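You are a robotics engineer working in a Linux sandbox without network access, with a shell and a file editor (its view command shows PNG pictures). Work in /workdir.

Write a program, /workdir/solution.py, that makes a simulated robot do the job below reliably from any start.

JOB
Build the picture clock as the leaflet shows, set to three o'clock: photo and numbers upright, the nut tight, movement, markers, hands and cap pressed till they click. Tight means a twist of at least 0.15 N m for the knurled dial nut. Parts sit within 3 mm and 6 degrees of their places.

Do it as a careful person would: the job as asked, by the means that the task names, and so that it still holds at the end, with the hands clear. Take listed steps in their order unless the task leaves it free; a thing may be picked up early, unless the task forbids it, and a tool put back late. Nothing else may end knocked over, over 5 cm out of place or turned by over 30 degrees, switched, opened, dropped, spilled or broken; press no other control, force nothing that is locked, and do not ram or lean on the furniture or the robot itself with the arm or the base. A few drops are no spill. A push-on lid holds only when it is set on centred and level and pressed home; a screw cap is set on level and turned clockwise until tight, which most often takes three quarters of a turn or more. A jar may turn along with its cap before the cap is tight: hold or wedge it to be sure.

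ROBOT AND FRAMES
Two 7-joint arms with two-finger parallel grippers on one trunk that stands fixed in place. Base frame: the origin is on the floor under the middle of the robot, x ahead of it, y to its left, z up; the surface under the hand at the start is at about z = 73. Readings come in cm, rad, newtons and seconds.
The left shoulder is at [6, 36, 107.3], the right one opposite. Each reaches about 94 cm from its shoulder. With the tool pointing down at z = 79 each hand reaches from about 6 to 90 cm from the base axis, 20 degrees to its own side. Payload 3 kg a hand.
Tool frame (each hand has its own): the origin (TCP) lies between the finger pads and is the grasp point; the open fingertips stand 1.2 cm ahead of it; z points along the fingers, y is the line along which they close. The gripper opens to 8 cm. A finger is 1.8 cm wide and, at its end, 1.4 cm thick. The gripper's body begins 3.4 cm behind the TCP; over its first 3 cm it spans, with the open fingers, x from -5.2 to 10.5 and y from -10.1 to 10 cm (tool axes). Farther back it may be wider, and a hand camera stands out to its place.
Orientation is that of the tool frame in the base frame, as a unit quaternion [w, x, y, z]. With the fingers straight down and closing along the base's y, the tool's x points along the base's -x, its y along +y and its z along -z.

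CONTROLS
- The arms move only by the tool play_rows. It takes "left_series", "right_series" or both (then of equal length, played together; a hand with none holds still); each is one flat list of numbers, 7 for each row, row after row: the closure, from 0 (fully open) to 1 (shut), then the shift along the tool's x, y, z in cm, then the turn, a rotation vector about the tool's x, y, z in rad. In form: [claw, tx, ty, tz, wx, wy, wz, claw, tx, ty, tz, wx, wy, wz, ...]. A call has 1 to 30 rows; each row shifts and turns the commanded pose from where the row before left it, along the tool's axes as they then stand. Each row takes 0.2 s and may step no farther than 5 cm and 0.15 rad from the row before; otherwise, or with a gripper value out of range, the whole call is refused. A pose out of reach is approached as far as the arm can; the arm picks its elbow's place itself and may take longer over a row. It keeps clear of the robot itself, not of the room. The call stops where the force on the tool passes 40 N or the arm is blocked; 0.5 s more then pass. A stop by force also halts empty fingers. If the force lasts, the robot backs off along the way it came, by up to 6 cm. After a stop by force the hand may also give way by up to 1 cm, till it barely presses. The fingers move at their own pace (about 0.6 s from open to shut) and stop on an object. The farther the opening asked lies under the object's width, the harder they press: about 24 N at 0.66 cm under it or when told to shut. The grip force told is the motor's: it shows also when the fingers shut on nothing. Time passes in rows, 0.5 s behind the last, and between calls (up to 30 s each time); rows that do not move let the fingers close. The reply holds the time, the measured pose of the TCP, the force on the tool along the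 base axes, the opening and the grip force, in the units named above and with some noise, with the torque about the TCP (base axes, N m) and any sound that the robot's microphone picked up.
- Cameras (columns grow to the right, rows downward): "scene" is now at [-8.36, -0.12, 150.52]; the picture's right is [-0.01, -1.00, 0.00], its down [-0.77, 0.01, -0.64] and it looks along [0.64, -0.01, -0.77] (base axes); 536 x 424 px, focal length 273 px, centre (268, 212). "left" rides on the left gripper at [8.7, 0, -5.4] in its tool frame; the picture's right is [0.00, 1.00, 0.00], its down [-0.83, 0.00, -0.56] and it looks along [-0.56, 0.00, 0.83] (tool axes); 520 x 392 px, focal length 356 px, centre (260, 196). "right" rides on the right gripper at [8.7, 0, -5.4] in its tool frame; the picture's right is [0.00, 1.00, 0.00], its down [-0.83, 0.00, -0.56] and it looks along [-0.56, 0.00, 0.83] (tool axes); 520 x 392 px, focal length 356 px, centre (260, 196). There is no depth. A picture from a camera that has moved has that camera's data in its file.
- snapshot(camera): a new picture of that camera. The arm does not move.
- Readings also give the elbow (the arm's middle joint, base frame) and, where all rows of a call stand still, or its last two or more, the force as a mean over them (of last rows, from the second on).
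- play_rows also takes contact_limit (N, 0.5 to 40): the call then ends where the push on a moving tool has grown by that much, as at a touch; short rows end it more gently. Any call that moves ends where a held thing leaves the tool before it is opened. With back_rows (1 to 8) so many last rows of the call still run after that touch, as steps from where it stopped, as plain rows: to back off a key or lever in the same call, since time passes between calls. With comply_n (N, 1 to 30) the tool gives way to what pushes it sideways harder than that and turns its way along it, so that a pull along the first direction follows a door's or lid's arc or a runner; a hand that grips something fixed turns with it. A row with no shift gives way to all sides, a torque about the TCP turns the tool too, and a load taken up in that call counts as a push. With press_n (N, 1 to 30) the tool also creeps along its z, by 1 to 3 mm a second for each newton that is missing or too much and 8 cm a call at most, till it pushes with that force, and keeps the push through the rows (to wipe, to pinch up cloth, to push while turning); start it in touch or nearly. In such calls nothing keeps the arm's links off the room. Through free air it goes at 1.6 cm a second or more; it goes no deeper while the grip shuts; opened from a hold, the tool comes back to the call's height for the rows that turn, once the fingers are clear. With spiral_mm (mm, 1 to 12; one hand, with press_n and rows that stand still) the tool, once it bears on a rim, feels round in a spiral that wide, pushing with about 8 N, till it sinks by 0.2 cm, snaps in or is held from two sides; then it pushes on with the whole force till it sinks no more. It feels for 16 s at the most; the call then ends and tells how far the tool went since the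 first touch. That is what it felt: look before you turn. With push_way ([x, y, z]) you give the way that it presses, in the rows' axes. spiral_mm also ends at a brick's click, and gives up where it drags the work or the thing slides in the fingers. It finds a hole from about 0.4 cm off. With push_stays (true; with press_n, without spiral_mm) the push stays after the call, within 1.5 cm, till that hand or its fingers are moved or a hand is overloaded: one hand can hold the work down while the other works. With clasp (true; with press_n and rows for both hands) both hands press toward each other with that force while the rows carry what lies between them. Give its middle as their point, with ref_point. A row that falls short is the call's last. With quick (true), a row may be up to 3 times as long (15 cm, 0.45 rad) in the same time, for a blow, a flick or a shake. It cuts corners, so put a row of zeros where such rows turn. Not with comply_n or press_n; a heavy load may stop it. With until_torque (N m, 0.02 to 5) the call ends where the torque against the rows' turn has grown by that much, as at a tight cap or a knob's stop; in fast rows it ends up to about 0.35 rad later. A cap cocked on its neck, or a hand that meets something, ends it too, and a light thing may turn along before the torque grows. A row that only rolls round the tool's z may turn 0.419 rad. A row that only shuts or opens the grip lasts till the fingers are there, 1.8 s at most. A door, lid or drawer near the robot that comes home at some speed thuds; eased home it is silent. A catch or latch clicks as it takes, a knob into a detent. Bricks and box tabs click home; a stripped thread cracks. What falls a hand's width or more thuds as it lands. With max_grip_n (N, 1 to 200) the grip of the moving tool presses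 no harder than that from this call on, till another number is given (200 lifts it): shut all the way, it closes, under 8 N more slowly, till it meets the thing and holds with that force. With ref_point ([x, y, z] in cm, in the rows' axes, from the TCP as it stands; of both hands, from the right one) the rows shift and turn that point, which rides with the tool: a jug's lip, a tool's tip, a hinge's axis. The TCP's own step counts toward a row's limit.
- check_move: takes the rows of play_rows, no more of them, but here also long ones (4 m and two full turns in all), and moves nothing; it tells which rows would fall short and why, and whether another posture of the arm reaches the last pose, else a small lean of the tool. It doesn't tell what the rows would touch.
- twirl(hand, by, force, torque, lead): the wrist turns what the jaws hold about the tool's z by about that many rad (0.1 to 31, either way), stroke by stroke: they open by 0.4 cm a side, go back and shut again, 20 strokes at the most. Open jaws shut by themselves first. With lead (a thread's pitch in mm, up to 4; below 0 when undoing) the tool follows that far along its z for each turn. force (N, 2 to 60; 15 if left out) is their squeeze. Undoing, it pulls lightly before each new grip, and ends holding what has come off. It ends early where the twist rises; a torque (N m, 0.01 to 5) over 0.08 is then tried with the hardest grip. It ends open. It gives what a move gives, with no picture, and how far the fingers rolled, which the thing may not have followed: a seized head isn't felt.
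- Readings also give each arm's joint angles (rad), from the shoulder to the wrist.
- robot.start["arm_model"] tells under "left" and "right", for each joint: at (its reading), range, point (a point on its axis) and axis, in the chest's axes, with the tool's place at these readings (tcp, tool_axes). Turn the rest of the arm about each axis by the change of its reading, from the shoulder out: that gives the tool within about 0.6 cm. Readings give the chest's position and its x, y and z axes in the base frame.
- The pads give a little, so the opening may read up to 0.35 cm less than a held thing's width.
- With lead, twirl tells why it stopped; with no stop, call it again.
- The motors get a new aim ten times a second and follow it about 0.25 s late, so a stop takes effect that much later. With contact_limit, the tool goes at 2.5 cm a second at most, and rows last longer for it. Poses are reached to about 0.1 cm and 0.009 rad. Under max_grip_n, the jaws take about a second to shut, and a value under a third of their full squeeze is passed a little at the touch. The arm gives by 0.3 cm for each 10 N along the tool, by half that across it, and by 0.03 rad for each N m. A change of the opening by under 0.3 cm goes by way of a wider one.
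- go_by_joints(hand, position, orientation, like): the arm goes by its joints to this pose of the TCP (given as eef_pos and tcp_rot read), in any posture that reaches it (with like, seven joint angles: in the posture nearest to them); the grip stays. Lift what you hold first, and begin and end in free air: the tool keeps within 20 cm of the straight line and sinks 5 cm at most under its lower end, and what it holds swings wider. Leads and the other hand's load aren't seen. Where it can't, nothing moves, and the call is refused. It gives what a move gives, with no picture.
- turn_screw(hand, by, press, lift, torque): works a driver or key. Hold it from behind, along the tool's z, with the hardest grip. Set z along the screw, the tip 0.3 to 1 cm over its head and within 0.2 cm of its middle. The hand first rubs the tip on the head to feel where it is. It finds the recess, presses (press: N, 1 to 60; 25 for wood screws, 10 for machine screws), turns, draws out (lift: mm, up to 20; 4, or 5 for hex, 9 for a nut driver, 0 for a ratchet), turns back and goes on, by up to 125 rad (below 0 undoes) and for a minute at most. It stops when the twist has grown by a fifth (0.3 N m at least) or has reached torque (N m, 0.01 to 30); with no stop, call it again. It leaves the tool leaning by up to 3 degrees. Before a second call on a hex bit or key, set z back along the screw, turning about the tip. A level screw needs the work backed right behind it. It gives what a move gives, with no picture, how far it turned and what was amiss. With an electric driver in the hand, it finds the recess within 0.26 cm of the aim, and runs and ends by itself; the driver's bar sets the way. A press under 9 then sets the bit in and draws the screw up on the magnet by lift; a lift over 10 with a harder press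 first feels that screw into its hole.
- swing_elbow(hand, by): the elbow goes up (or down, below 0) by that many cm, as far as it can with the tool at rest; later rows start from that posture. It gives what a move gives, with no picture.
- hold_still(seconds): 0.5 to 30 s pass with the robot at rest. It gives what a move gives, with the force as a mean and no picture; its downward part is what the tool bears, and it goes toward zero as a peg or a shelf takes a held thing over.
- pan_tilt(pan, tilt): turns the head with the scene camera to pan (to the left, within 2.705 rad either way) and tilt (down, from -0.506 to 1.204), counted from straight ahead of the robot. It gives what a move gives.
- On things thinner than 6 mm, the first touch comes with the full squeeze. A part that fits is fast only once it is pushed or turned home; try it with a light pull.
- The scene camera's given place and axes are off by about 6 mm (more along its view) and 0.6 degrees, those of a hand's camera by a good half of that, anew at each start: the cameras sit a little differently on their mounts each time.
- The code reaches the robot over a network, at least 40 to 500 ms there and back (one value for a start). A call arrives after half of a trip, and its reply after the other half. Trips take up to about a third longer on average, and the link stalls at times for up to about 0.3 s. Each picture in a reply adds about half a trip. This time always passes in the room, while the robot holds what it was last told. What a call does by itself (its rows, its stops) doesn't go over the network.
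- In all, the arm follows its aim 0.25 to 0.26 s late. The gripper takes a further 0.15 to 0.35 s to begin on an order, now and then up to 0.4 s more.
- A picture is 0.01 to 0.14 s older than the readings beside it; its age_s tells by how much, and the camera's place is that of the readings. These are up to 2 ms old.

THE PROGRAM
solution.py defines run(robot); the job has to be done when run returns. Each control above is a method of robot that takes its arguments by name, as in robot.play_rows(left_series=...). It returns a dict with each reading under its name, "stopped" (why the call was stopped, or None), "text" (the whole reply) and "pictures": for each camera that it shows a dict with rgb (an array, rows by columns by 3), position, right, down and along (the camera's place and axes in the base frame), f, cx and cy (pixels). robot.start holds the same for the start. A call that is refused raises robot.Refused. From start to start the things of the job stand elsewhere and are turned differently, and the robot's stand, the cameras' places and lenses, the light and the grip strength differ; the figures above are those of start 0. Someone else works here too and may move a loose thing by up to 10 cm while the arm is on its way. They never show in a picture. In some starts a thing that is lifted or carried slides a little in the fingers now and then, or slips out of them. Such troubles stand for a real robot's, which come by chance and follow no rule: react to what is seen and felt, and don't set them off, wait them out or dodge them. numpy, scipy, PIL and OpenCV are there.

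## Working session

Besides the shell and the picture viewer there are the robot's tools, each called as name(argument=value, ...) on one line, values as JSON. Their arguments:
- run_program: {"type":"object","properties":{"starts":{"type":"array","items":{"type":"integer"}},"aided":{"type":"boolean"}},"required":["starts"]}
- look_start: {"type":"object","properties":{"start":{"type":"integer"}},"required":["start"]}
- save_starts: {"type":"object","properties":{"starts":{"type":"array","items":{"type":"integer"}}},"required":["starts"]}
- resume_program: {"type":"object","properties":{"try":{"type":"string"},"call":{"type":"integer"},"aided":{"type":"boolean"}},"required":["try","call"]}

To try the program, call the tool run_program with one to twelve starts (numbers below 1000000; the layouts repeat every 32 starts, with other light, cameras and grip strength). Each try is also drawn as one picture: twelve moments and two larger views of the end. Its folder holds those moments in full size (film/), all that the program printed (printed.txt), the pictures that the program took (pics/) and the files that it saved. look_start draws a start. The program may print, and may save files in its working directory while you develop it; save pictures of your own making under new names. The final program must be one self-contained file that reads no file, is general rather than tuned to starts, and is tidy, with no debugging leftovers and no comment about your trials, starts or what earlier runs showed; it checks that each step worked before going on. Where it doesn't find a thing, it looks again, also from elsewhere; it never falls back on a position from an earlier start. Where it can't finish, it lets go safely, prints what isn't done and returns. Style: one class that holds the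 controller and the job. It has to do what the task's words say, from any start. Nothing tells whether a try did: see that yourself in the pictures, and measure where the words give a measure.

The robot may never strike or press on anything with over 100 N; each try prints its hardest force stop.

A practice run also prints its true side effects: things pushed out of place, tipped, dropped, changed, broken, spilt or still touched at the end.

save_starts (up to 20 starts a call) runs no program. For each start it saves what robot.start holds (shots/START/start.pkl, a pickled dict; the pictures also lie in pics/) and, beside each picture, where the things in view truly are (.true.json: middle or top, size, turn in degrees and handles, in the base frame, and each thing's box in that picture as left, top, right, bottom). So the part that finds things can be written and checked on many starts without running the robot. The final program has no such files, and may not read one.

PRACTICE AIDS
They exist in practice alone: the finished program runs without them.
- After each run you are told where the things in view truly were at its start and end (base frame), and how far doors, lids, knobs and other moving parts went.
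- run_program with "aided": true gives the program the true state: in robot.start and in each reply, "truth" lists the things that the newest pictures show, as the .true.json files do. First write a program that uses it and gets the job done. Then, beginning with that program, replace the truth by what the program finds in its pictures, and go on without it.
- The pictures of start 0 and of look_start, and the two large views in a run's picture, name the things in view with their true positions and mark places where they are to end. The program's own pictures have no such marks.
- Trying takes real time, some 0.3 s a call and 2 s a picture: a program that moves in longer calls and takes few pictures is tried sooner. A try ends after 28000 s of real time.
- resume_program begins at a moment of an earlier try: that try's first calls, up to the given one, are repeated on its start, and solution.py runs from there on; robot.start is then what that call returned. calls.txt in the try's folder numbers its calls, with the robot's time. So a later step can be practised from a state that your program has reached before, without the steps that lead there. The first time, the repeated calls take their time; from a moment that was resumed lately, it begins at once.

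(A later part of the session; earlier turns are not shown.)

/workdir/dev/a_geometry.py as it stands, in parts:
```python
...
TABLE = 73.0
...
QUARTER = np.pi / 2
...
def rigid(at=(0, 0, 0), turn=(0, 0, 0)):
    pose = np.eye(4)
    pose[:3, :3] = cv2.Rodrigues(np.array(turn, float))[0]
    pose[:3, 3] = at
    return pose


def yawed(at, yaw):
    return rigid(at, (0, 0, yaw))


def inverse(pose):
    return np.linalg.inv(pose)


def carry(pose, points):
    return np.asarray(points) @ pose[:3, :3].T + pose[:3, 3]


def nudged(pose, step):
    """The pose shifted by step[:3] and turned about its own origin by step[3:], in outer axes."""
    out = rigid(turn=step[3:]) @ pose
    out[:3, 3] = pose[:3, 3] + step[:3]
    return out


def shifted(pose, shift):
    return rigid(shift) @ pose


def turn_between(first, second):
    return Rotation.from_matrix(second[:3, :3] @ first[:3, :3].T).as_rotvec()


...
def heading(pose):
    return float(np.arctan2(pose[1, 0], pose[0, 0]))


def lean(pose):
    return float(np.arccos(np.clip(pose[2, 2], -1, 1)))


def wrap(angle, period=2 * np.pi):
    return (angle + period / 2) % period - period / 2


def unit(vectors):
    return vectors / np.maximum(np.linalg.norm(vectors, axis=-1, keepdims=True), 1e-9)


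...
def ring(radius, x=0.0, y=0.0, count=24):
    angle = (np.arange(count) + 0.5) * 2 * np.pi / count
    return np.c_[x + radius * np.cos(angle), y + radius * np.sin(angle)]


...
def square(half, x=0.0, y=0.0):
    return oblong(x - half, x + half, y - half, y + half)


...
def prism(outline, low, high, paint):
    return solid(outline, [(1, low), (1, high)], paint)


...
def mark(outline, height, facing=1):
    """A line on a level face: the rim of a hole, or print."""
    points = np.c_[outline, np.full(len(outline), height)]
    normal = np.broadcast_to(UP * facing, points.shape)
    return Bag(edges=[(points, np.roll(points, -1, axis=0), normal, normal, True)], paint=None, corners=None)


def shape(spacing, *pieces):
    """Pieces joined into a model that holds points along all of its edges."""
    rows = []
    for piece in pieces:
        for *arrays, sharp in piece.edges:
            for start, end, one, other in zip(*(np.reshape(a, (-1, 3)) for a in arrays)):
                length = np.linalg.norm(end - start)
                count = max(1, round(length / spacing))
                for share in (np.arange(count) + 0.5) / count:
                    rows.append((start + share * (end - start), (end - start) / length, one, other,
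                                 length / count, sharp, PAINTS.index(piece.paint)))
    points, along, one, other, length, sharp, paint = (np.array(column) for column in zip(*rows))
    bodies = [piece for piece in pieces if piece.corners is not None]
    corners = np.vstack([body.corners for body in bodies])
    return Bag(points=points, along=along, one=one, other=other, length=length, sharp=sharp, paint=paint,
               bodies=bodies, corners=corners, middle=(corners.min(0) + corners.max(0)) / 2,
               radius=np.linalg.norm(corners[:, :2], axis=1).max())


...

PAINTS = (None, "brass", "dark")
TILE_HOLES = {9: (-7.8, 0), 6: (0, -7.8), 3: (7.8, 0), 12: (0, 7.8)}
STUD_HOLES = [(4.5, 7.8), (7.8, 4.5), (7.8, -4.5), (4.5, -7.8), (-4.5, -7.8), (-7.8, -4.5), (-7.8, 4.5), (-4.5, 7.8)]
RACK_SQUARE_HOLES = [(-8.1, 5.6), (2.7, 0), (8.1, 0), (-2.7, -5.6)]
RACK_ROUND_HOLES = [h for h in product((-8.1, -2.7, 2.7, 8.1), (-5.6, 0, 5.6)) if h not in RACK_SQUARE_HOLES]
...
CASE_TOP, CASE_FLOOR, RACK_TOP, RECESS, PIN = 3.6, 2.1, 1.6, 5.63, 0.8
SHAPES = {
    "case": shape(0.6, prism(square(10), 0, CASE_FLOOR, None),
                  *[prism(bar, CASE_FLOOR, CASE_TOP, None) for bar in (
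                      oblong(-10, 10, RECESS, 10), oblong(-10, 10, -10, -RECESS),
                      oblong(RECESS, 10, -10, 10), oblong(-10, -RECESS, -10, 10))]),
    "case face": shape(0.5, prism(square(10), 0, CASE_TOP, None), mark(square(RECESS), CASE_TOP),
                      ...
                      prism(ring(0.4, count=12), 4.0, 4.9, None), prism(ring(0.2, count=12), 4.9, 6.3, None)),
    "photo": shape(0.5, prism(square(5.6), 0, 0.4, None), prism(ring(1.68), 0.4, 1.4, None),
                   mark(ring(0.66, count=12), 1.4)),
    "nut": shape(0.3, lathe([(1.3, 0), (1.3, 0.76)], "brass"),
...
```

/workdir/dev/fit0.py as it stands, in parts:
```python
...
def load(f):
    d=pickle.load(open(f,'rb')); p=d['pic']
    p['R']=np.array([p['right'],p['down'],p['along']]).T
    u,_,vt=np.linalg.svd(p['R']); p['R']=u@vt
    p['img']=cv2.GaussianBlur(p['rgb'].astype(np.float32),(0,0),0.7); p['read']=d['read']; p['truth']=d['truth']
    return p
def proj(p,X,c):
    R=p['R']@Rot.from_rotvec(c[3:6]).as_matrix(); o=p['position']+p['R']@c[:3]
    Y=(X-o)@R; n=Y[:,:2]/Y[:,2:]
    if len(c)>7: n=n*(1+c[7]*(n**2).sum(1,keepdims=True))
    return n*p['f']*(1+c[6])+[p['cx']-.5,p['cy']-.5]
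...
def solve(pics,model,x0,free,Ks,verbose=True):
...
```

View /workdir/v/a.png

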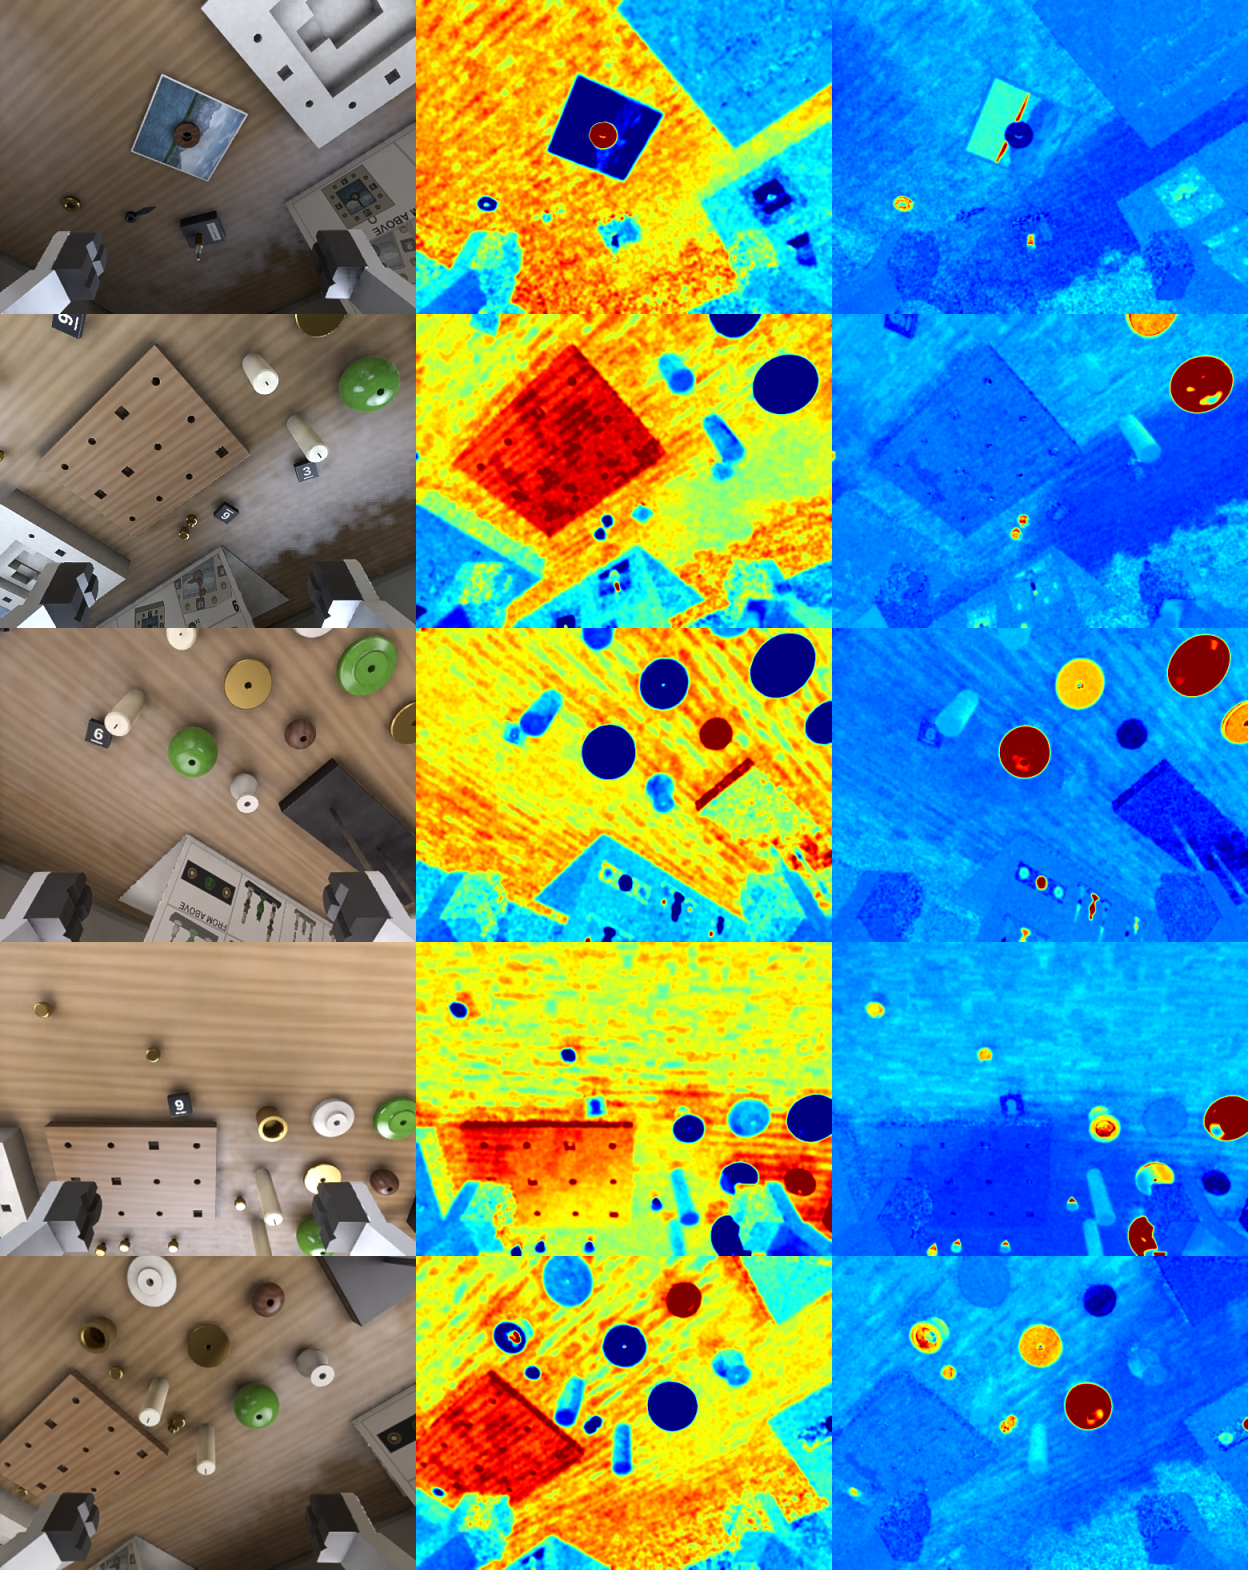

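```bash
cd /workdir; python3 - <<'E'
s=open('dev/a_geometry.py').read()
s=s.replace('PAINTS = (None, "brass", "dark")','PAINTS = (None, "brass", "dark", "blue")')
s=s.replace('prism(square(5.6), 0, 0.4, None)','prism(square(5.6), 0, 0.4, "blue")')
open('dev/a_geometry.py','w').write(s)
E
cat > dev/b_vision.py <<'E'


# ---------------------------------------------------------------- pictures

MOUNT = rigid((8.64, 0, -5.37)) @ rigid(turn=(0, -0.597, 0)) @ rigid(turn=(0, 0, QUARTER))
FLAT = (1.0, 1.0, 0, 0, 0, 0.3)


def finger_outlines(width):
    """For each finger, corners that span its pad and its shank, in the tool's frame."""
    pad = list(product((-0.9, 0.9), (0, 1.4), (-0.7, 1.2)))
    shank = list(product((-1.05, 1.05), (0.7, 1.5), (-0.7,))) + list(product((-1.1, 1.1), (1.4, 2.8), (-2.6,)))
    return [(np.array(part) + (0, width / 2, 0)) * (1, side, 1) for side in (1, -1) for part in (pad, shank)]


def ramp(values, low, high):
    return np.clip((values - low) / (high - low), 0, 1)


def hues(rgb):
    """Red over green and green over blue, as logarithms."""
    return np.log(np.float32(rgb) + 8) @ np.float32([[1, 0], [-1, 1], [0, -1]])


def wood_hue(pictures):
    """The colour that most of a camera's pictures of the table show."""
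    seen = np.vstack([hues(cv2.blur(picture["rgb"], (5, 5))[:280:6, ::6]).reshape(-1, 2) for picture in pictures])
    warm = seen[(seen.sum(1) > np.percentile(seen.sum(1), 45)) & (seen.sum(1) < np.percentile(seen.sum(1), 95))]
    return np.median(warm, 0)


def paint_map(smooth, wood):
    """How much each pixel looks like wood, brass, dark plastic and the photo's blue."""
    red, green = np.moveaxis(hues(smooth) - wood, 2, 0)
    small = cv2.resize(smooth[..., 0], None, fx=0.25, fy=0.25, interpolation=cv2.INTER_AREA)
    around = cv2.morphologyEx(cv2.medianBlur(np.uint8(small), 11), cv2.MORPH_CLOSE, np.ones((27, 27), np.uint8))
    shade = np.log((cv2.resize(np.float32(around), smooth.shape[1::-1]) + 8) / (smooth[..., 0] + 8))
    blue = ramp(-red, 0.28, 0.4)
    brass = ramp(green - 1.2 * red, 0.07, 0.25) * ramp(red, -0.2, -0.1)
    dark = ramp(shade, 0.2, 0.65) * ramp(-red - green, 0.05, 0.25)
    timber = ramp(cv2.GaussianBlur(2.2 * red - green, (0, 0), 1.0), -0.085, -0.045) * (1 - dark)
    return np.uint8(255 * np.dstack([timber, brass, dark, blue]))


def make_view(picture, hand, width, camera):
    """A hand camera's picture with its edge and colour maps. camera: its mount's error and its colour of wood."""
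    told = np.eye(4)
    told[:3, :3] = Rotation.from_matrix(np.array([picture[k] for k in ("right", "down", "along")]).T).as_matrix()
    told[:3, 3] = picture["position"]
    rgb = np.ascontiguousarray(picture["rgb"])
    smooth = cv2.GaussianBlur(np.float32(rgb), (0, 0), 0.8)
    mixed = smooth @ np.float32([[0.33, 0.8, 0.4], [0.45, -0.8, 0.6], [0.22, 0, -1.0]])
    level = cv2.GaussianBlur(mixed[..., 0], (0, 0), 2.0)[..., None] + 25
    dx, dy = (np.int16(cv2.Sobel(mixed, -1, k, 1 - k, scale=1250) / level) for k in (1, 0))
    view = Bag(hand=hand, rgb=rgb, told=told, tool=told @ inverse(MOUNT), f=picture["f"], dx=dx, dy=dy,
               centre=np.array([picture["cx"], picture["cy"]]) - 0.5, paint=paint_map(smooth, camera.wood))
    aim_view(view, camera.fault)
    view.free = np.zeros(rgb.shape[:2], np.uint8)
    view.free[2:-2, 2:-2] = 1
    for corners in finger_outlines(width):
        fill_hull(view.free, project(view, carry(view.tool, corners)), 0)
    view.free = cv2.erode(view.free, np.ones((5, 5), np.uint8))
    return view


def aim_view(view, fault):
    view.pose = view.told @ fault
    view.eye = view.pose[:3, 3]


def fill_hull(image, pixels, value):
    cv2.fillConvexPoly(image, cv2.convexHull(np.int32(np.round(np.multiply(pixels, 16)))), value, shift=4)


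def project(view, points, pose=None):
    pose = view.pose if pose is None else pose
    local = (points - pose[:3, 3]) @ pose[:3, :3]
    return local[..., :2] / np.maximum(local[..., 2:], 0.5) * view.f + view.centre


def sample(image, pixels):
    """The image's values at these pixels (any leading shape), zero outside."""
    flat = np.float32(pixels).reshape(-1, pixels.shape[-2], 2)
    values = cv2.remap(image, flat, None, cv2.INTER_LINEAR)
    return np.float32(values.reshape(pixels.shape[:-1] + image.shape[2:]))


def magnification(view, point):
    """Pixels for one cm at that point."""
    return view.f / max((point - view.eye) @ view.pose[:3, 2], 1.0)


def hidden(points, eye, things):
    """Which of the points the things, given as (shape, pose), hide from the eye."""
    out = np.zeros(len(points), bool)
    for model, pose in things:
        back = inverse(pose)
        start = carry(back, points)
        ray = unit(carry(back, eye) - start)
        if np.linalg.norm(np.cross(model.middle - start, ray), axis=1).min() > model.extent:
            continue
        for normals, offsets in (body.planes for body in model.bodies):
            slope = ray @ normals.T
            way = (offsets - 0.01 - start @ normals.T) / np.where(np.abs(slope) < 1e-9, 1e-9, slope)
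            leaves = np.where(slope > -1e-9, way, np.inf).min(1)
            out |= leaves > np.maximum(np.where(slope <= -1e-9, way, -np.inf).max(1), 0) + 0.01
    return out


def visible(view, points, blockers=()):
    seen = sample(view.free, project(view, points)) > 0
    if seen.any():
        seen[seen] = ~hidden(points[seen], view.eye, blockers)
    return seen


def trace(view, model, pose, blockers=()):
    """The model's edge points that the view shows, with their pixels and outward normals."""
    sight = unit(carry(inverse(pose), view.eye) - model.points)
    one, other = (sight * model.one).sum(1), (sight * model.other).sum(1)
    rim = (one > 0) != (other > 0)
    keep = np.flatnonzero(rim | model.sharp & (np.minimum(one, other) > 0.12))
    itself = [(model, pose)] if len(model.bodies) > 1 else []
    if len(keep):
        keep = keep[visible(view, carry(pose, model.points[keep]), itself + list(blockers))]
    world = carry(pose, model.points[keep])
    pixels = project(view, world)
    tangent = (project(view, world + 0.01 * model.along[keep] @ pose[:3, :3].T) - pixels) * 100
    outward = project(view, world + 0.01 * (model.one + model.other)[keep] @ pose[:3, :3].T) - pixels
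    normal = unit(tangent[:, ::-1] * (1, -1))
    normal *= np.where((normal * outward).sum(1) < 0, -1, 1)[:, None]
    return Bag(view=view, points=model.points[keep], pixels=pixels, normal=normal, rim=rim[keep],
               paint=model.paint[keep], length=model.length[keep] * np.linalg.norm(tangent, axis=1),
               scale=magnification(view, carry(pose, model.middle)))


def traces(views, model, pose, blockers=()):
    return [edges for edges in (trace(view, model, pose, blockers) for view in views) if len(edges.points) > 3]


def edge_strength(view, pixels, normal):
    """How sharply the colour changes across the normal."""
    change = sample(view.dx, pixels) * normal[..., :1] + sample(view.dy, pixels) * normal[..., 1:]
    return np.sqrt(np.einsum("...i,...i", change, change)) / 1e4


def match(edges, reach):
    """Looks reach cm along each normal for the picture's edge; adds its pixel and a weight."""
    edges.reach = max(1.5, round(2 * reach * edges.scale) / 2)
    steps = np.arange(-edges.reach - 0.5, edges.reach + 0.6, 0.5)
    pixels = edges.pixels[:, None] + edges.normal[:, None] * steps[:, None]
    strength = edge_strength(edges.view, pixels, edges.normal[:, None])
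    peak = (strength[:, 1:-1] >= strength[:, :-2]) & (strength[:, 1:-1] > strength[:, 2:])
    merit = peak * np.sqrt(strength[:, 1:-1]) * np.exp(-0.5 * (steps[1:-1] / edges.reach) ** 2)
    best, row = merit.argmax(1) + 1, np.arange(len(pixels))
    before, top, after = (strength[row, best + k] for k in (-1, 0, 1))
    edges.offset = steps[best] + 0.25 * np.clip((before - after) / np.minimum(before - 2 * top + after, -1e-6), -1, 1)
    edges.found = edges.pixels + edges.normal * edges.offset[:, None]
    edges.clear = peak.any(1) * np.clip(top / 0.045, 0, 1)
    edges.length = edges.length * np.where(edges.rim | (edges.paint != 1), 1.0, 0.3)
    edges.weight = edges.clear ** 2 * np.clip(edges.length / 4, 0, 1)
    return edges


def misfit(edges, pose, camera=None):
    return ((project(edges.view, carry(pose, edges.points), camera) - edges.found) * edges.normal).sum(1)


def descend(errors, matched, start, spread):
    """Robust least squares on errors(x) in pixels; spread is how far each x is expected from zero."""
    weight = np.concatenate([edges.weight for edges in matched])
    tolerance = np.concatenate([np.full(len(edges.weight), edges.reach / 3) for edges in matched])
    x, free = start.copy(), np.flatnonzero(spread)
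    now = errors(x)
    slope = np.array([(errors(x + 1e-4 * np.eye(len(x))[k]) - now) / 1e-4 for k in free]).T
    step = np.zeros(len(free))
    for _ in range(5):
        trust = weight / (1 + ((now + slope @ step) / tolerance) ** 2)
        step = -np.linalg.solve(slope.T * trust @ slope + np.diag(spread[free] ** -2.0),
                                slope.T * trust @ now + x[free] / spread[free] ** 2)
    x[free] += step
    return x


def refine(views, model, pose, spread=FLAT, reaches=(0.3, 0.2, 0.1, 0.05), blockers=(), frame=None):
    """Moves the pose, in the axes of frame or else the base's, till the model's edges lie on those of the views."""
    frame = yawed(carry(pose, model.middle), 0) if frame is None else frame
    local, x = inverse(frame) @ pose, np.zeros(6)

    def moved(y):
        return frame @ rigid(y[:3], y[3:]) @ local

    for reach in reaches:
        matched = [match(edges, reach) for edges in traces(views, model, moved(x), blockers)]
        if matched:
            x = descend(lambda y: np.concatenate([misfit(edges, moved(y)) for edges in matched]),
                        matched, x, np.array(spread, float))
    return moved(x)


def agreement(views, model, pose, blockers=()):
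    """The share of the model's visible edges that the views bear out."""
    good, total = 0.0, 20.0
    for edges in traces(views, model, pose, blockers):
        match(edges, 0.08)
        good += edges.length @ (edges.clear * np.exp(-(edges.offset / max(0.9, 0.05 * edges.scale)) ** 2))
        total += edges.length.sum()
    return good / total


def contrast(views, model, pose, shifts=((0, 0, 0),), blockers=()):
    """For each shift of the pose, how much more of the model's paint lies inside its outline than outside."""
    good, total = np.zeros(len(shifts)), 20.0
    middle = carry(pose, model.middle)
    for edges in traces(views, model, pose, blockers):
        rim = np.flatnonzero(edges.rim & (edges.paint > 0))
        if len(rim):
            moves = project(edges.view, middle + shifts) - project(edges.view, middle)
            across = edges.normal[rim] * max(1.3, model.probe * edges.scale)
            inside, outside = (sample(edges.view.paint, edges.pixels[rim] + side * across + moves[:, None])
                               [:, np.arange(len(rim)), edges.paint[rim]] for side in (-1, 1))
            good += (inside - outside) @ edges.length[rim] / 255
            total += edges.length[rim].sum()
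    return good / total
E
python3 - <<'E'
s=open('/workdir/dev/a_geometry.py').read()
s=s.replace('''               radius=np.linalg.norm(corners[:, :2], axis=1).max())''','''               extent=np.linalg.norm(np.ptp(corners, axis=0)) / 2, probe=probe)''').replace('def shape(spacing, *pieces):','def shape(spacing, *pieces, probe=0.11):').replace('mark(ring(0.66, count=12), 1.4)),','mark(ring(0.66, count=12), 1.4), probe=0.6),')
open('/workdir/dev/a_geometry.py','w').write(s)
E
cat > dev/c_scene.py <<'E'


# ---------------------------------------------------------------- the table, mapped from above

CELL, CORNER, CELLS = 0.2, np.array([24.0, -80.0]), (400, 740)


def map_pixels(points):
    """Column and row of base points on the map."""
    return ((np.asarray(points)[..., :2] - CORNER) / CELL)[..., ::-1]


def map_cells(points):
    column, row = np.moveaxis(np.int32(map_pixels(points) + 0.5), -1, 0)
    return np.clip(row, 0, CELLS[0] - 1), np.clip(column, 0, CELLS[1] - 1)


def map_place(cell):
    return CORNER + CELL * np.asarray(cell)


def blurred(image, width):
    return cv2.GaussianBlur(np.float32(image), (0, 0), width / CELL)


def distance_to(mask):
    return CELL * cv2.distanceTransform(np.uint8(~mask), cv2.DIST_L2, cv2.DIST_MASK_PRECISE)


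def from_above(view, image, height):
    """The image as it falls on a level plane that high over the table."""
    plane = np.array([[0, CELL, CORNER[0]], [CELL, 0, CORNER[1]], [0, 0, TABLE + height]])
    plane[:, 2] -= view.eye
    lens = np.array([[view.f, 0, view.centre[0]], [0, view.f, view.centre[1]], [0, 0, 1]])
    return cv2.warpPerspective(image, lens @ view.pose[:3, :3].T @ plane, CELLS[::-1],
                               flags=cv2.INTER_LINEAR | cv2.WARP_INVERSE_MAP)


def votes(views, images, height, blockers=()):
    """The mean of the views' images on a level plane, and how many views see each cell."""
    total, count = 0, np.zeros(CELLS, np.uint16)
    for view, image in zip(views, images):
        seen = from_above(view, view.free, height)
        for corners in (carry(pose, body.corners) for model, pose in blockers for body in model.bodies):
            above = np.maximum(corners[:, 2:] - TABLE - height, 0)
            if above.any():
                throw = above / np.maximum(view.eye[2] - corners[:, 2:], 1)
                fill_hull(seen, map_pixels(corners + (corners - view.eye) * throw), 0)
        laid = from_above(view, image, height)
        total = total + np.uint16(cv2.bitwise_and(laid, laid, mask=seen)).reshape(CELLS + (-1,))
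        count += seen
    return np.float32(total) / np.float32(255 * np.maximum(count, 1))[..., None], count


def relief(things):
    """The height over the table of the things, given as (shape, pose), for each cell."""
    heights = np.zeros(CELLS, np.float32)
    bodies = [carry(pose, body.corners) for model, pose in things for body in model.bodies]
    for corners in sorted(bodies, key=lambda corners: corners[:, 2].max()):
        fill_hull(heights, map_pixels(corners), corners[:, 2].max() - TABLE)
    return heights


def find_board(views, model, holes, height, period):
    """The pose of the case or the rack, from the pattern of its holes, and how well it fits."""
    greys = [np.log(np.float32(cv2.blur(view.rgb[..., 1], (3, 3))) + 10) for view in views]
    spots = [np.uint8(255 * ramp(cv2.morphologyEx(g, cv2.MORPH_BLACKHAT, np.ones((21, 21))), 0.1, 0.6)) for g in greys]
    mean, count = votes(views, spots, height)
    mean = mean[..., 0] * (count > 1)
    spot = np.clip(blurred(mean, 0.35) - blurred(mean, 1.0), -0.05, 0.1)
    tries = []
    for yaw in np.arange(0, period, 0.035):
        offsets = np.int32(np.round(carry(yawed((0, 0, 0), yaw), np.c_[holes, np.zeros(len(holes))])[:, :2] / CELL))
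        total = sum(np.roll(spot, -offset, (0, 1)) for offset in offsets)
        tries.append((total.max(), yawed((*map_place(np.unravel_index(total.argmax(), CELLS)), TABLE), yaw)))
    return max(tries, key=lambda found: found[0])[1]


def calibrate(views, boards, cameras):
    """Fits the boards, given as (shape, pose), and the errors of both cameras' mounts to all views at once."""
    spread = np.array([0.3, 0.3, 0.3, 0.01, 0.01, 0.01] * len(cameras) + list(FLAT) * len(boards))
    x = np.zeros(len(spread))

    def unpack(y):
        steps = y.reshape(-1, 6)
        return ({hand: rigid(step[:3], step[3:]) for hand, step in zip(cameras, steps)},
                [(model, nudged(pose, step)) for (model, pose), step in zip(boards, steps[len(cameras):])])

    def errors(y):
        faults, placed = unpack(y)
        return np.concatenate([misfit(edges, placed[k][1], edges.view.told @ faults[edges.view.hand])
                               for k, edges in matched])

    for reach in (0.8, 0.6, 0.4, 0.25, 0.15, 0.1):
        placed = unpack(x)[1]
        matched = [(k, match(edges, reach)) for k, (model, pose) in enumerate(placed)
                   for edges in traces(views, model, pose, placed[:k] + placed[k + 1:])]
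        x = descend(errors, [edges for _, edges in matched], x, spread)
        for hand, fault in unpack(x)[0].items():
            cameras[hand].fault = fault
        for view in views:
            aim_view(view, cameras[view.hand].fault)
    return [pose for _, pose in unpack(x)[1]]


def upright_case(views, pose):
    """Of the case's four quarter turns, the one whose pocket lies where the views show it."""
    turns = [pose @ yawed((0, 0, 0), k * QUARTER) for k in range(4)]
    return max(turns, key=lambda turn: agreement(views, SHAPES["pocket"], turn, [(SHAPES["case"], turn)]))
E
cat > dev/dl.py <<'E'
import os; os.environ['OMP_NUM_THREADS']='1'; os.environ['OPENBLAS_NUM_THREADS']='1'
import glob,pickle,json,time,sys
for f in sorted(glob.glob('/workdir/dev/[a-e]_*.py')): exec(compile(open(f).read(),f,'exec'))
cv2.setNumThreads(1)
np.set_printoptions(precision=3,suppress=True,linewidth=170)
STARTS=[32,33,35,41,42,43,49,54,56,58,59,61]
def survey(s):
    S=pickle.load(open(sorted(glob.glob(f'/workdir/runs/*_start{s}/survey.pkl'))[-1],'rb'))
    cams={h:Bag(fault=np.eye(4),wood=wood_hue([v['pic'] for v in S if v['hand']==h])) for h in ('left','right')}
    V=[make_view(v['pic'],v['hand'],v['read'][v['hand']+'_width'],cams[v['hand']]) for v in S]
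    T={}
    for v in S:
        for t in v['truth'] or []: T[(t['name'],tuple(t['centre']))]=t
    return V,list(T.values()),cams
def old(f,hand,cam,width=8.0): return make_view(pickle.load(open(f,'rb'))['pic'],hand,width,cam)
def show(view,items,k=2,box=None,gamma=.8):
    im=cv2.resize(view.rgb[...,::-1],None,fx=k,fy=k,interpolation=cv2.INTER_CUBIC); im=np.uint8(255*(im/255.)**gamma); mid=None
    for m,p in items:
        e=trace(view,SHAPES[m] if isinstance(m,str) else m,p)
        for u,v in e.pixels: cv2.circle(im,(int(round((u+.5)*k-.5)),int(round((v+.5)*k-.5))),1 if k>2.5 else 0,(0,0,255),-1)
        if mid is None: mid=project(view,carry(p,(SHAPES[m] if isinstance(m,str) else m).middle))*k
    if box: im=cv2.getRectSubPix(im,(box,box),(float(mid[0]),float(mid[1])))
    return im
def sheet(ims,n,name='a'):
    ims=list(ims); ims+=[ims[0]*0]*(-len(ims)%n)
    cv2.imwrite(f'/workdir/v/{name}.png',np.vstack([np.hstack(ims[i:i+n]) for i in range(0,len(ims),n)]))
def heat(a,lo,hi): return cv2.applyColorMap(np.uint8(255*ramp(a,lo,hi))[::-1,::-1],cv2.COLORMAP_JET)
def boards(s):
    V,T,cams=survey(s); f=f'/workdir/v/b{s}.pkl'
    if os.path.exists(f):
        case,rack,faults=pickle.load(open(f,'rb'))
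        for h in cams: cams[h].fault=faults[h]
        for v in V: aim_view(v,faults[v.hand])
    else:
        case=find_board(V,SHAPES['case face'],list(TILE_HOLES.values())+STUD_HOLES,CASE_TOP,QUARTER)
        rack=find_board(V,SHAPES['rack'],RACK_ROUND_HOLES+RACK_SQUARE_HOLES,RACK_TOP,np.pi)
        case,rack=calibrate(V,[(SHAPES['case face'],case),(SHAPES['rack'],rack)],cams)
        case=upright_case(V,case)
        rack=max((rack,rack@yawed((0,0,0),np.pi)),key=lambda p:agreement(V,SHAPES['rack'],p))
        pickle.dump((case,rack,{h:cams[h].fault for h in cams}),open(f,'wb'))
    return V,T,cams,case,rack
E
cat > dev/q4.py <<'E'
exec(open('/workdir/dev/dl.py').read())
for s in STARTS:
    t0=time.time(); V,T,cams,case,rack=boards(s)
    tc=[t for t in T if 'case' in t['name']][0]; tr=[t for t in T if 'rack' in t['name']][0]
    print(s,'case',carry(case,(0,1.3,0))[:2]-tc['centre'][:2],round(np.degrees(wrap(heading(case)-np.radians(tc['yaw']))),1),'rack',rack[:2,3]-tr['centre'][:2],round(np.degrees(wrap(heading(rack)-np.radians(tr['yaw']))),1),
      *[np.r_[c.fault[:3,3],turn_between(np.eye(4),c.fault)*10].round(2) for c in cams.values()],np.round([agreement(V,SHAPES['case face'],case),agreement(V,SHAPES['rack'],rack)],2),
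      np.round(sorted(agreement(V,SHAPES['pocket'],p,[(SHAPES['case'],p)]) for p in [case@yawed((0,0,0),k*QUARTER) for k in range(4)])[2:],2),round(time.time()-t0))
E
python3 dev/q4.py
```

```text
32 case [ 0.043 -0.01 ] 0.4 rack [ 0.007 -0.045] 0.1 [ 0.05 -0.11 -0.57  0.01 -0.02 -0.06] [-0.13 -0.02  0.45 -0.06  0.07  0.02] [0.71 0.76] [0.19 0.72] 4
33 case [0.043 0.008] -0.2 rack [0.019 0.011] -0.0 [ 0.26  0.05 -0.45  0.01 -0.06 -0.01] [ 0.31  0.14  0.03  0.04 -0.07 -0.04] [0.75 0.74] [0.16 0.75] 5
35 case [ 0.027 -0.039] 0.5 rack [ 0.032 -0.091] 0.0 [-0.31  0.4   0.1   0.04  0.    0.07] [ 0.05 -0.26 -0.41  0.03 -0.02 -0.02] [0.87 0.8 ] [0.2  0.89] 4
41 case [-0.029 -0.026] -0.0 rack [-0.003 -0.006] -0.0 [-0.28 -0.24 -0.13 -0.01  0.    0.03] [ 0.12 -0.18  0.2  -0.02  0.05  0.06] [0.86 0.8 ] [0.2  0.89] 4
42 case [0.027 0.004] 0.0 rack [ 0.038 -0.005] 0.0 [-0.01 -0.15  0.52  0.03 -0.05 -0.02] [-0.15 -0.18  0.1   0.03  0.06  0.04] [0.8  0.77] [0.2  0.82] 4
43 case [-0.028  0.037] -0.0 rack [0.03  0.086] 0.0 [-0.01  0.11 -0.28 -0.02 -0.06  0.01] [ 0.08 -0.04  0.78  0.01 -0.1  -0.05] [0.75 0.72] [0.17 0.72] 4
49 case [ 0.076 -0.044] -0.4 rack [ 0.026 -0.063] 0.1 [-0.05 -0.02 -0.22 -0.03  0.02 -0.02] [-0.1  -0.42 -0.18  0.02 -0.07  0.  ] [0.8  0.77] [0.17 0.8 ] 4
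54 case [ 0.065 -0.002] 0.5 rack [ 0.009 -0.081] -0.1 [-0.02  0.12  0.78 -0.05  0.04  0.  ] [ 0.04 -0.29  0.26 -0.02  0.03  0.01] [0.85 0.69] [0.16 0.83] 4
56 case [ 0.043 -0.047] 0.4 rack [ 0.049 -0.032] 0.0 [ 0.06  0.48 -0.01 -0.01 -0.03 -0.06] [-0.01  0.34  0.03 -0.02 -0.04  0.05] [0.88 0.72] [0.19 0.84] 4
58 case [-0.006 -0.013] -0.3 rack [-0.056 -0.037] 0.0 [ 0.08 -0.29 -0.29  0.03  0.06  0.09] [-0.08  0.25 -0.55  0.    0.03  0.07] [0.81 0.81] [0.19 0.85] 4
59 case [0.013 0.015] 0.0 rack [-0.006 -0.001] 0.1 [-0.57 -0.19 -0.43  0.01  0.02 -0.02] [ 0.31  0.02  0.03  0.03  0.01 -0.02] [0.85 0.73] [0.18 0.85] 4
61 case [0.015 0.028] -0.0 rack [-0.003  0.007] 0.0 [-0.22 -0.12  0.23  0.01 -0.03  0.04] [-0.13  0.25 -0.21  0.03 -0.05  0.01] [0.84 0.73] [0.18 0.85] 4
```

```bash
cd /workdir; cat > dev/q5.py <<'E'
exec(open('/workdir/dev/dl.py').read())
ims=[]
for s,k in [(54,1),(43,0),(59,1),(58,0),(35,0),(32,1)]:
    V,T,cams,case,rack=boards(s); v=V[k+16]
    im=np.uint8(255*(cv2.resize(v.rgb[...,::-1],None,fx=3,fy=3,interpolation=cv2.INTER_CUBIC)/255.)**.6)
    for sd in(1,-1):
        for line in [[(.9,4,.94),(.9,5.44,.94),(.9,5.44,-.56),(.9,4,-.56),(.9,4,.94)],[(.9,4.95,.94),(.9,4.95,-.56)]]:
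            px=project(v,carry(v.tool,np.array(line)*(1,sd,1)))
            cv2.polylines(im,[np.int32((px*3+1)*16)],False,(0,0,255),1,cv2.LINE_AA,4)
    ims+= [im[270*3:392*3,30*3:160*3],im[270*3:392*3,360*3:490*3]]
sheet(ims,4)
E
python3 dev/q5.py
```

```text
(no output)
```

View /workdir/v/a.png

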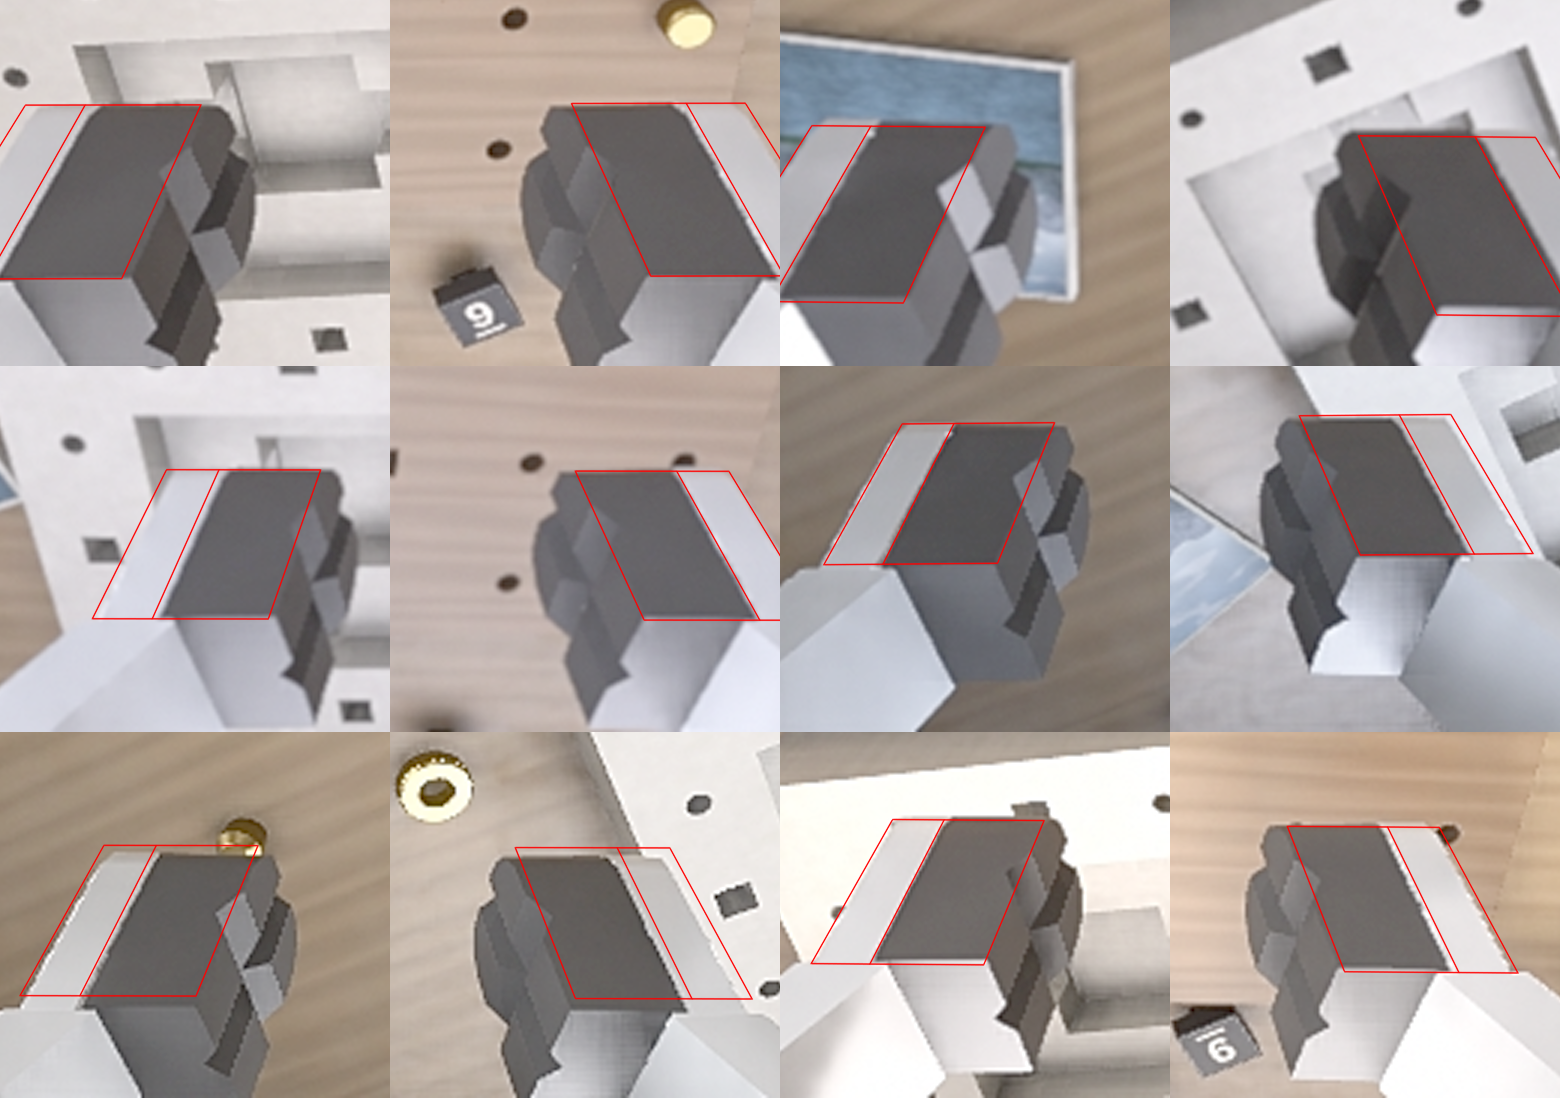

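```bash
cd /workdir; python3 - <<'E'
s=open('dev/c_scene.py').read()
s=s.replace('def find_board(views, model, holes, height, period):','def find_board(views, holes, height, period):').replace('from the pattern of its holes, and how well it fits.','from the pattern of its holes.')
s+='''

def find_obstacles(views, boards, parts):
    """Heights of all that has no model: what no view shows to be bare wood. Also what is still poorly seen."""
    images = [np.ascontiguousarray(view.paint[..., 0]) for view in views]
    wood, count = votes(views, images, 0.1, boards)
    on_board = relief(boards) > 0
    covered = (wood[..., 0] < 0.4) & ~on_board
    wide = distance_to(distance_to(~covered) > 4.0) < 4.5
    for part in parts:
        if part.kind == "photo":
            wide &= distance_to(relief([solid_of(part)]) > 0) > 1.5
    heights, column = np.where(covered, 1.0, 0), np.ones(CELLS, bool)
    for height in np.arange(1.0, 13, 0.8):
        column &= votes(views, images, height, boards)[0][..., 0] < 0.3
        heights[column] = height + 0.8
    known = (distance_to(wide | (relief(boards[:1]) > 0)) < 3.0) | on_board
    known |= (distance_to(relief([solid_of(part) for part in parts]) > 0) < 1.0) & (heights < 7)
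    heights = cv2.morphologyEx(np.float32(heights * ~known), cv2.MORPH_OPEN, np.ones((4, 4), np.uint8))
    rows = np.arange(CELLS[0])[:, None]
    behind_foot = CELL * (rows - np.maximum.accumulate(np.where(wide, 0, rows)))
    heights = np.maximum(heights, np.where(wide, np.minimum(1 + behind_foot / LEAFLET_LEAN, 28), 0))
    heights[map_place((rows, 0 * rows))[..., 0] < 0] = 0 if False else 0
    return np.float32(heights), count


# ---------------------------------------------------------------- loose parts

def solid_of(part):
    return SHAPES[part.kind], part.pose


def hub_of(part):
    return carry(part.pose, KINDS[part.kind].hub)


def resting(kind, tilt, yaw, place, floor):
    """The pose of a part that lies on the floor with its hub over the place."""
    pose = rigid(turn=(0, 0, yaw)) @ rigid(turn=(0, tilt, 0))
    pose[:2, 3] = place[:2] - carry(pose, KINDS[kind].hub)[:2]
    pose[2, 3] = floor - carry(pose, SHAPES[kind].corners)[:, 2].min()
    return pose


def find_spots(views, floors, blockers):
    """Blobs of the parts' paints, as (paint, place, half width), for floors of the given heights."""
    images = [np.ascontiguousarray(view.paint[..., 1:]) for view in views]
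    best = np.zeros(CELLS + (3,), np.float32)
    for floor in np.unique(floors):
        near = (distance_to(floors == floor) < 0.6)[..., None]
        for height in (0.4, 1.25):
            best = np.maximum(best, near * votes(views, images, floor + height, blockers)[0])
    spots = []
    for k, paint in enumerate(PAINTS[1:]):
        blob = ndimage.binary_fill_holes(blurred(best[..., k], 0.15) > 0.35)
        depth = blurred(distance_to(~blob), 0.2)
        for cell in np.argwhere((depth > 0.3) & (depth == cv2.dilate(depth, np.ones((7, 7), np.uint8)))):
            spots.append((paint, map_place(cell), float(depth[tuple(cell)])))
    return sorted(spots, key=lambda spot: -spot[2])


def best_views(views, point, blockers, most):
    """The views that show this point largest."""
    probes = point + np.c_[ring(0.8, count=4), np.zeros(4)]
    shown = [view for view in views if visible(view, probes, blockers).sum() > 1]
    return sorted(shown, key=lambda view: -magnification(view, point))[:most]


def merit(views, kind, pose, blockers=()):
    return (agreement(views, SHAPES[kind], pose, blockers) + contrast(views, SHAPES[kind], pose, blockers=blockers)[0]) / 2


def identify(views, spot, floors, sockets, blockers):
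    """The part and the way of lying that explain a blob best."""
    paint, place, width = spot
    floor = TABLE + floors[map_cells(place)]
    views = best_views(views, np.r_[place, floor + 1.0], blockers, 7)
    shifts = np.array(list(product(np.linspace(-0.5, 0.5, 7), np.linspace(-0.5, 0.5, 7), [0])))
    guesses = []
    for kind, traits in KINDS.items():
        if traits.paint != paint or not traits.widths[0] < width < traits.widths[1]:
            continue
        ways = [(tilt, yaws, floor) for tilt, yaws in traits.rests]
        if kind in ("tile", "stud") and np.linalg.norm(sockets - place, axis=1).min() < 0.9:
            ways.append((*traits.rests[0], floor - PIN))
        for tilt, yaws, level in ways:
            poses = [resting(kind, tilt, yaw, place, level) for yaw in yaws]
            scores = np.array([contrast(views[:4], SHAPES[kind], pose, shifts) for pose in poses])
            turn, shift = np.unravel_index(scores.argmax(), scores.shape)
            guesses.append((scores.max(), kind, shifted(poses[turn], shifts[shift])))
    parts = []
    for score, kind, pose in sorted(guesses, key=lambda guess: -guess[0])[:6]:
        if score > 0.15:
            pose = refine(views, SHAPES[kind], pose, blockers=blockers)
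            for turn in KINDS[kind].twins:
                hub = rigid(KINDS[kind].hub)
                twin = refine(views, SHAPES[kind], pose @ hub @ yawed((0, 0, 0), turn) @ inverse(hub), blockers=blockers)
                pose = max(pose, twin, key=lambda one: agreement(views, SHAPES[kind], one, blockers))
            parts.append(Bag(kind=kind, pose=pose, merit=merit(views, kind, pose, blockers), views=len(views)))
    parts.sort(key=lambda part: -part.merit)
    if parts: parts[0].rivals = [(p.kind, round(np.degrees(lean(p.pose))), round(p.merit, 2)) for p in parts[1:3]]
    return parts[0] if parts else None


def find_parts(views, boards, sockets, wanted=lambda place: True):
    """The loose parts that the views show, on the table or on the boards."""
    floors, parts = relief(boards), []
    for spot in find_spots(views, floors, boards):
        taken = relief([solid_of(part) for part in parts if KINDS[part.kind].paint == spot[0] or part.kind in ("movement", "photo")])
        if wanted(spot[1]) and not taken[map_cells(spot[1])]:
            part = identify(views, spot, floors, sockets, boards)
            if part and part.merit > 0.3:
                part.width = spot[2]
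                parts.append(part)
    return parts
'''
s=s.replace("    heights[map_place((rows, 0 * rows))[..., 0] < 0] = 0 if False else 0\n","")
open('dev/c_scene.py','w').write(s)
s=open('dev/a_geometry.py').read()
s+='''

def turns(count, period=2 * np.pi):
    return np.arange(count) * period / count


# paint and half widths of a part's blob, the middle of its thickest piece, the (tilt, yaws) it can rest in
KINDS = {
    "movement": Bag(paint="dark", widths=(1.5, 4), hub=(0, -0.7, 0.8), rests=[(0, turns(12, np.pi))],
                    twins=(QUARTER, np.pi, QUARTER)),
    "photo": Bag(paint="blue", widths=(3, 7), hub=(0, 0, 0.4), rests=[(0, turns(12, QUARTER))], twins=()),
    "nut": Bag(paint="brass", widths=(0.3, 1.9), hub=(0, 0, 0.4), rests=[(0, [0]), (QUARTER, turns(6, np.pi))], twins=()),
    "tile": Bag(paint="dark", widths=(0.3, 2.3), hub=(0, 0, 1.25), twins=(), rests=[
        (0, turns(6, QUARTER)), (np.pi, turns(6, QUARTER)), (0.85, turns(16)), (QUARTER, turns(16))]),
    "stud": Bag(paint="brass", widths=(0.3, 1.5), hub=(0, 0, 1.25), twins=(), rests=[
        (0, [0]), (np.pi, [0]), (1.1, turns(12)), (QUARTER, turns(12))]),
    "hour": Bag(paint="dark", widths=(0.3, 1.5), hub=(0, 0, 0.4), rests=[(0, turns(24))], twins=()),
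    "minute": Bag(paint="dark", widths=(0.3, 1.5), hub=(0, 0, 0.4), rests=[(0, turns(36))], twins=()),
    "cap": Bag(paint="brass", widths=(0.3, 1.5), hub=(0, 0, 0.5), twins=(), rests=[
        (0, [0]), (np.pi, [0]), (QUARTER, turns(8))]),
}
LEAFLET_LEAN = 0.33
'''
open('dev/a_geometry.py','w').write(s)
s=open('dev/dl.py').read()
s=s.replace("find_board(V,SHAPES['case face'],","find_board(V,").replace("find_board(V,SHAPES['rack'],","find_board(V,")
s+='''
def kind_of(n):
    for k,w in [('movement','movement'),('photo','photo'),('nut','dial nut'),('tile','tile'),('stud','stud'),('hour','hour hand'),('minute','minute'),('cap','center cap')]:
        if w in n: return k
def centre(p): return carry(p.pose,SHAPES[p.kind].middle)
def socks(case,rack): return np.vstack([carry(P,np.c_[H,np.zeros(len(H))])[:,:2] for P,H in [(case,list(TILE_HOLES.values())+STUD_HOLES),(rack,RACK_ROUND_HOLES+RACK_SQUARE_HOLES)]])
def judge(P,T):
    used=set(); good=[]; errs=[]
    for t in T:
        k=kind_of(t['name'])
        if not k: continue
        d=[np.hypot(*(centre(p)[:2]-t['centre'][:2])) for p in P]; i=int(np.argmin(d)); p=P[i]
        if d[i]>(3 if k in('hour','minute','movement') else 1.2): print('   MISS',k,t['centre'],t.get('tilt')); continue
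        used.add(i); per={'tile':90,'photo':90}.get(k,360); dy=0 if k in('stud','nut','cap') or t['tilt']>5 else wrap(np.degrees(heading(p.pose))-t['yaw'],per)
        if p.kind!=k or abs(np.degrees(lean(p.pose))-t['tilt'])>8 or d[i]>.25 or abs(dy)>4: print('   BAD',k,t['centre'],t['tilt'],'->',p.kind,round(np.degrees(lean(p.pose))),round(d[i],2),round(dy),round(p.merit,2),p.views,getattr(p,'rivals',''))
        else: good.append(p.merit); errs.append(d[i])
    print('   extra',[(p.kind,round(np.degrees(lean(p.pose))),*map(round,centre(p)[:2]),round(float(p.merit),2)) for i,p in enumerate(P) if i not in used])
    print('   good',len(good),np.sort(good)[:4].round(2),'err',np.max(errs).round(2))
'''
open('dev/dl.py','w').write(s)
E
cat > dev/q6.py <<'E'
exec(open('/workdir/dev/dl.py').read())
np.set_printoptions(legacy='1.25')
for s in list(map(int,sys.argv[1:])) or STARTS:
    V,T,cams,case,rack=boards(s); t0=time.time(); B=[(SHAPES['case'],case),(SHAPES['rack'],rack)]
    P=find_parts(V,B,socks(case,rack)); print(s,round(time.time()-t0)); judge(P,T)
    pickle.dump(P,open(f'/workdir/v/p{s}.pkl','wb'))
E
python3 dev/q6.py 32 33 35 41 42 43 > v/o1.txt 2>&1 & python3 dev/q6.py 49 54 56 58 59 61 > v/o2.txt 2>&1; wait; cat v/o1.txt v/o2.txt | cut -c1-420
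```

```text
Still running in the background as job /tmp/bash_jobs.1000/d4ebe2f6bf95 (pid 1156).
```

```bash
cd /workdir; cat v/o1.txt v/o2.txt | cut -c1-400; top -bn1 | head -12
```

```text
top - 17:09:48 up 26 min,  0 users,  load average: 2.13, 1.81, 1.04
Tasks: 75 total, 3 running, 72 sleep, 0 d-sleep, 0 stopped, 0 zombie
%Cpu(s): 97.8 us,  0.0 sy,  0.0 ni,  0.0 id,  0.0 wa,  0.0 hi,  0.0 si,  2.2 st 
MiB Mem :   3987.2 total,   3028.6 free,    818.0 used,    358.1 buff/cache     
MiB Swap:      0.0 total,      0.0 free,      0.0 used.   3169.2 avail Mem 

  PID USER      PR  NI    VIRT    RES    SHR S  %CPU  %MEM     TIME+ COMMAND
 1160 agent     20   0  606000 306380  51496 R  93.6   7.5   9:40.23 python3.13
 1161 agent     20   0  603800 304424  51736 R  93.6   7.5   9:40.12 python3.13
    1 root      10 -10   62204  11176   9120 S   0.0   0.3   0:07.30 process_a+
    2 root      20   0       0      0      0 S   0.0   0.0   0:00.01 kthreadd
    3 root      20   0       0      0      0 S   0.0   0.0   0:00.00 pool_work+
```

```bash
cd /workdir; kill -- -$(cat /tmp/bash_jobs.1000/d4ebe2f6bf95/pid); cat > dev/q7.py <<'E'
exec(open('/workdir/dev/dl.py').read())
ims=[]
for s in map(int,sys.argv[1:]):
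    V,T,cams,case,rack=boards(s); t0=time.time(); B=[(SHAPES['case'],case),(SHAPES['rack'],rack)]
    floors=relief(B); images=[np.ascontiguousarray(v.paint[...,1:]) for v in V]
    best=np.zeros(CELLS+(3,),np.float32)
    for floor in np.unique(floors):
        near=(distance_to(floors==floor)<.6)[...,None]
        for h in(.4,1.25): best=np.maximum(best,near*votes(V,images,floor+h,B)[0])
    S=find_spots(V,floors,B); print(len(S),time.time()-t0,np.unique(floors))
    im=np.uint8(255*best[...,::-1]).copy()
    for p,pl,w in S: cv2.circle(im,tuple(map(int,map_pixels(pl))),1,(255,255,255),-1)
    H,c=find_obstacles(V,B,[]); print(time.time()-t0)
    ims+=[im[::-1,::-1],heat(H,0,14)]
sheet(ims,2)
E
timeout 200 python3 dev/q7.py 58 42 43
```

```text
242 15.71278429031372 [0.  1.6 2.1 3.6]
23.076956272125244
302 15.472524166107178 [0.  1.6 2.1 3.6]
23.010385036468506
242 15.423032522201538 [0.  1.6 2.1 3.6]
22.507927656173706
```

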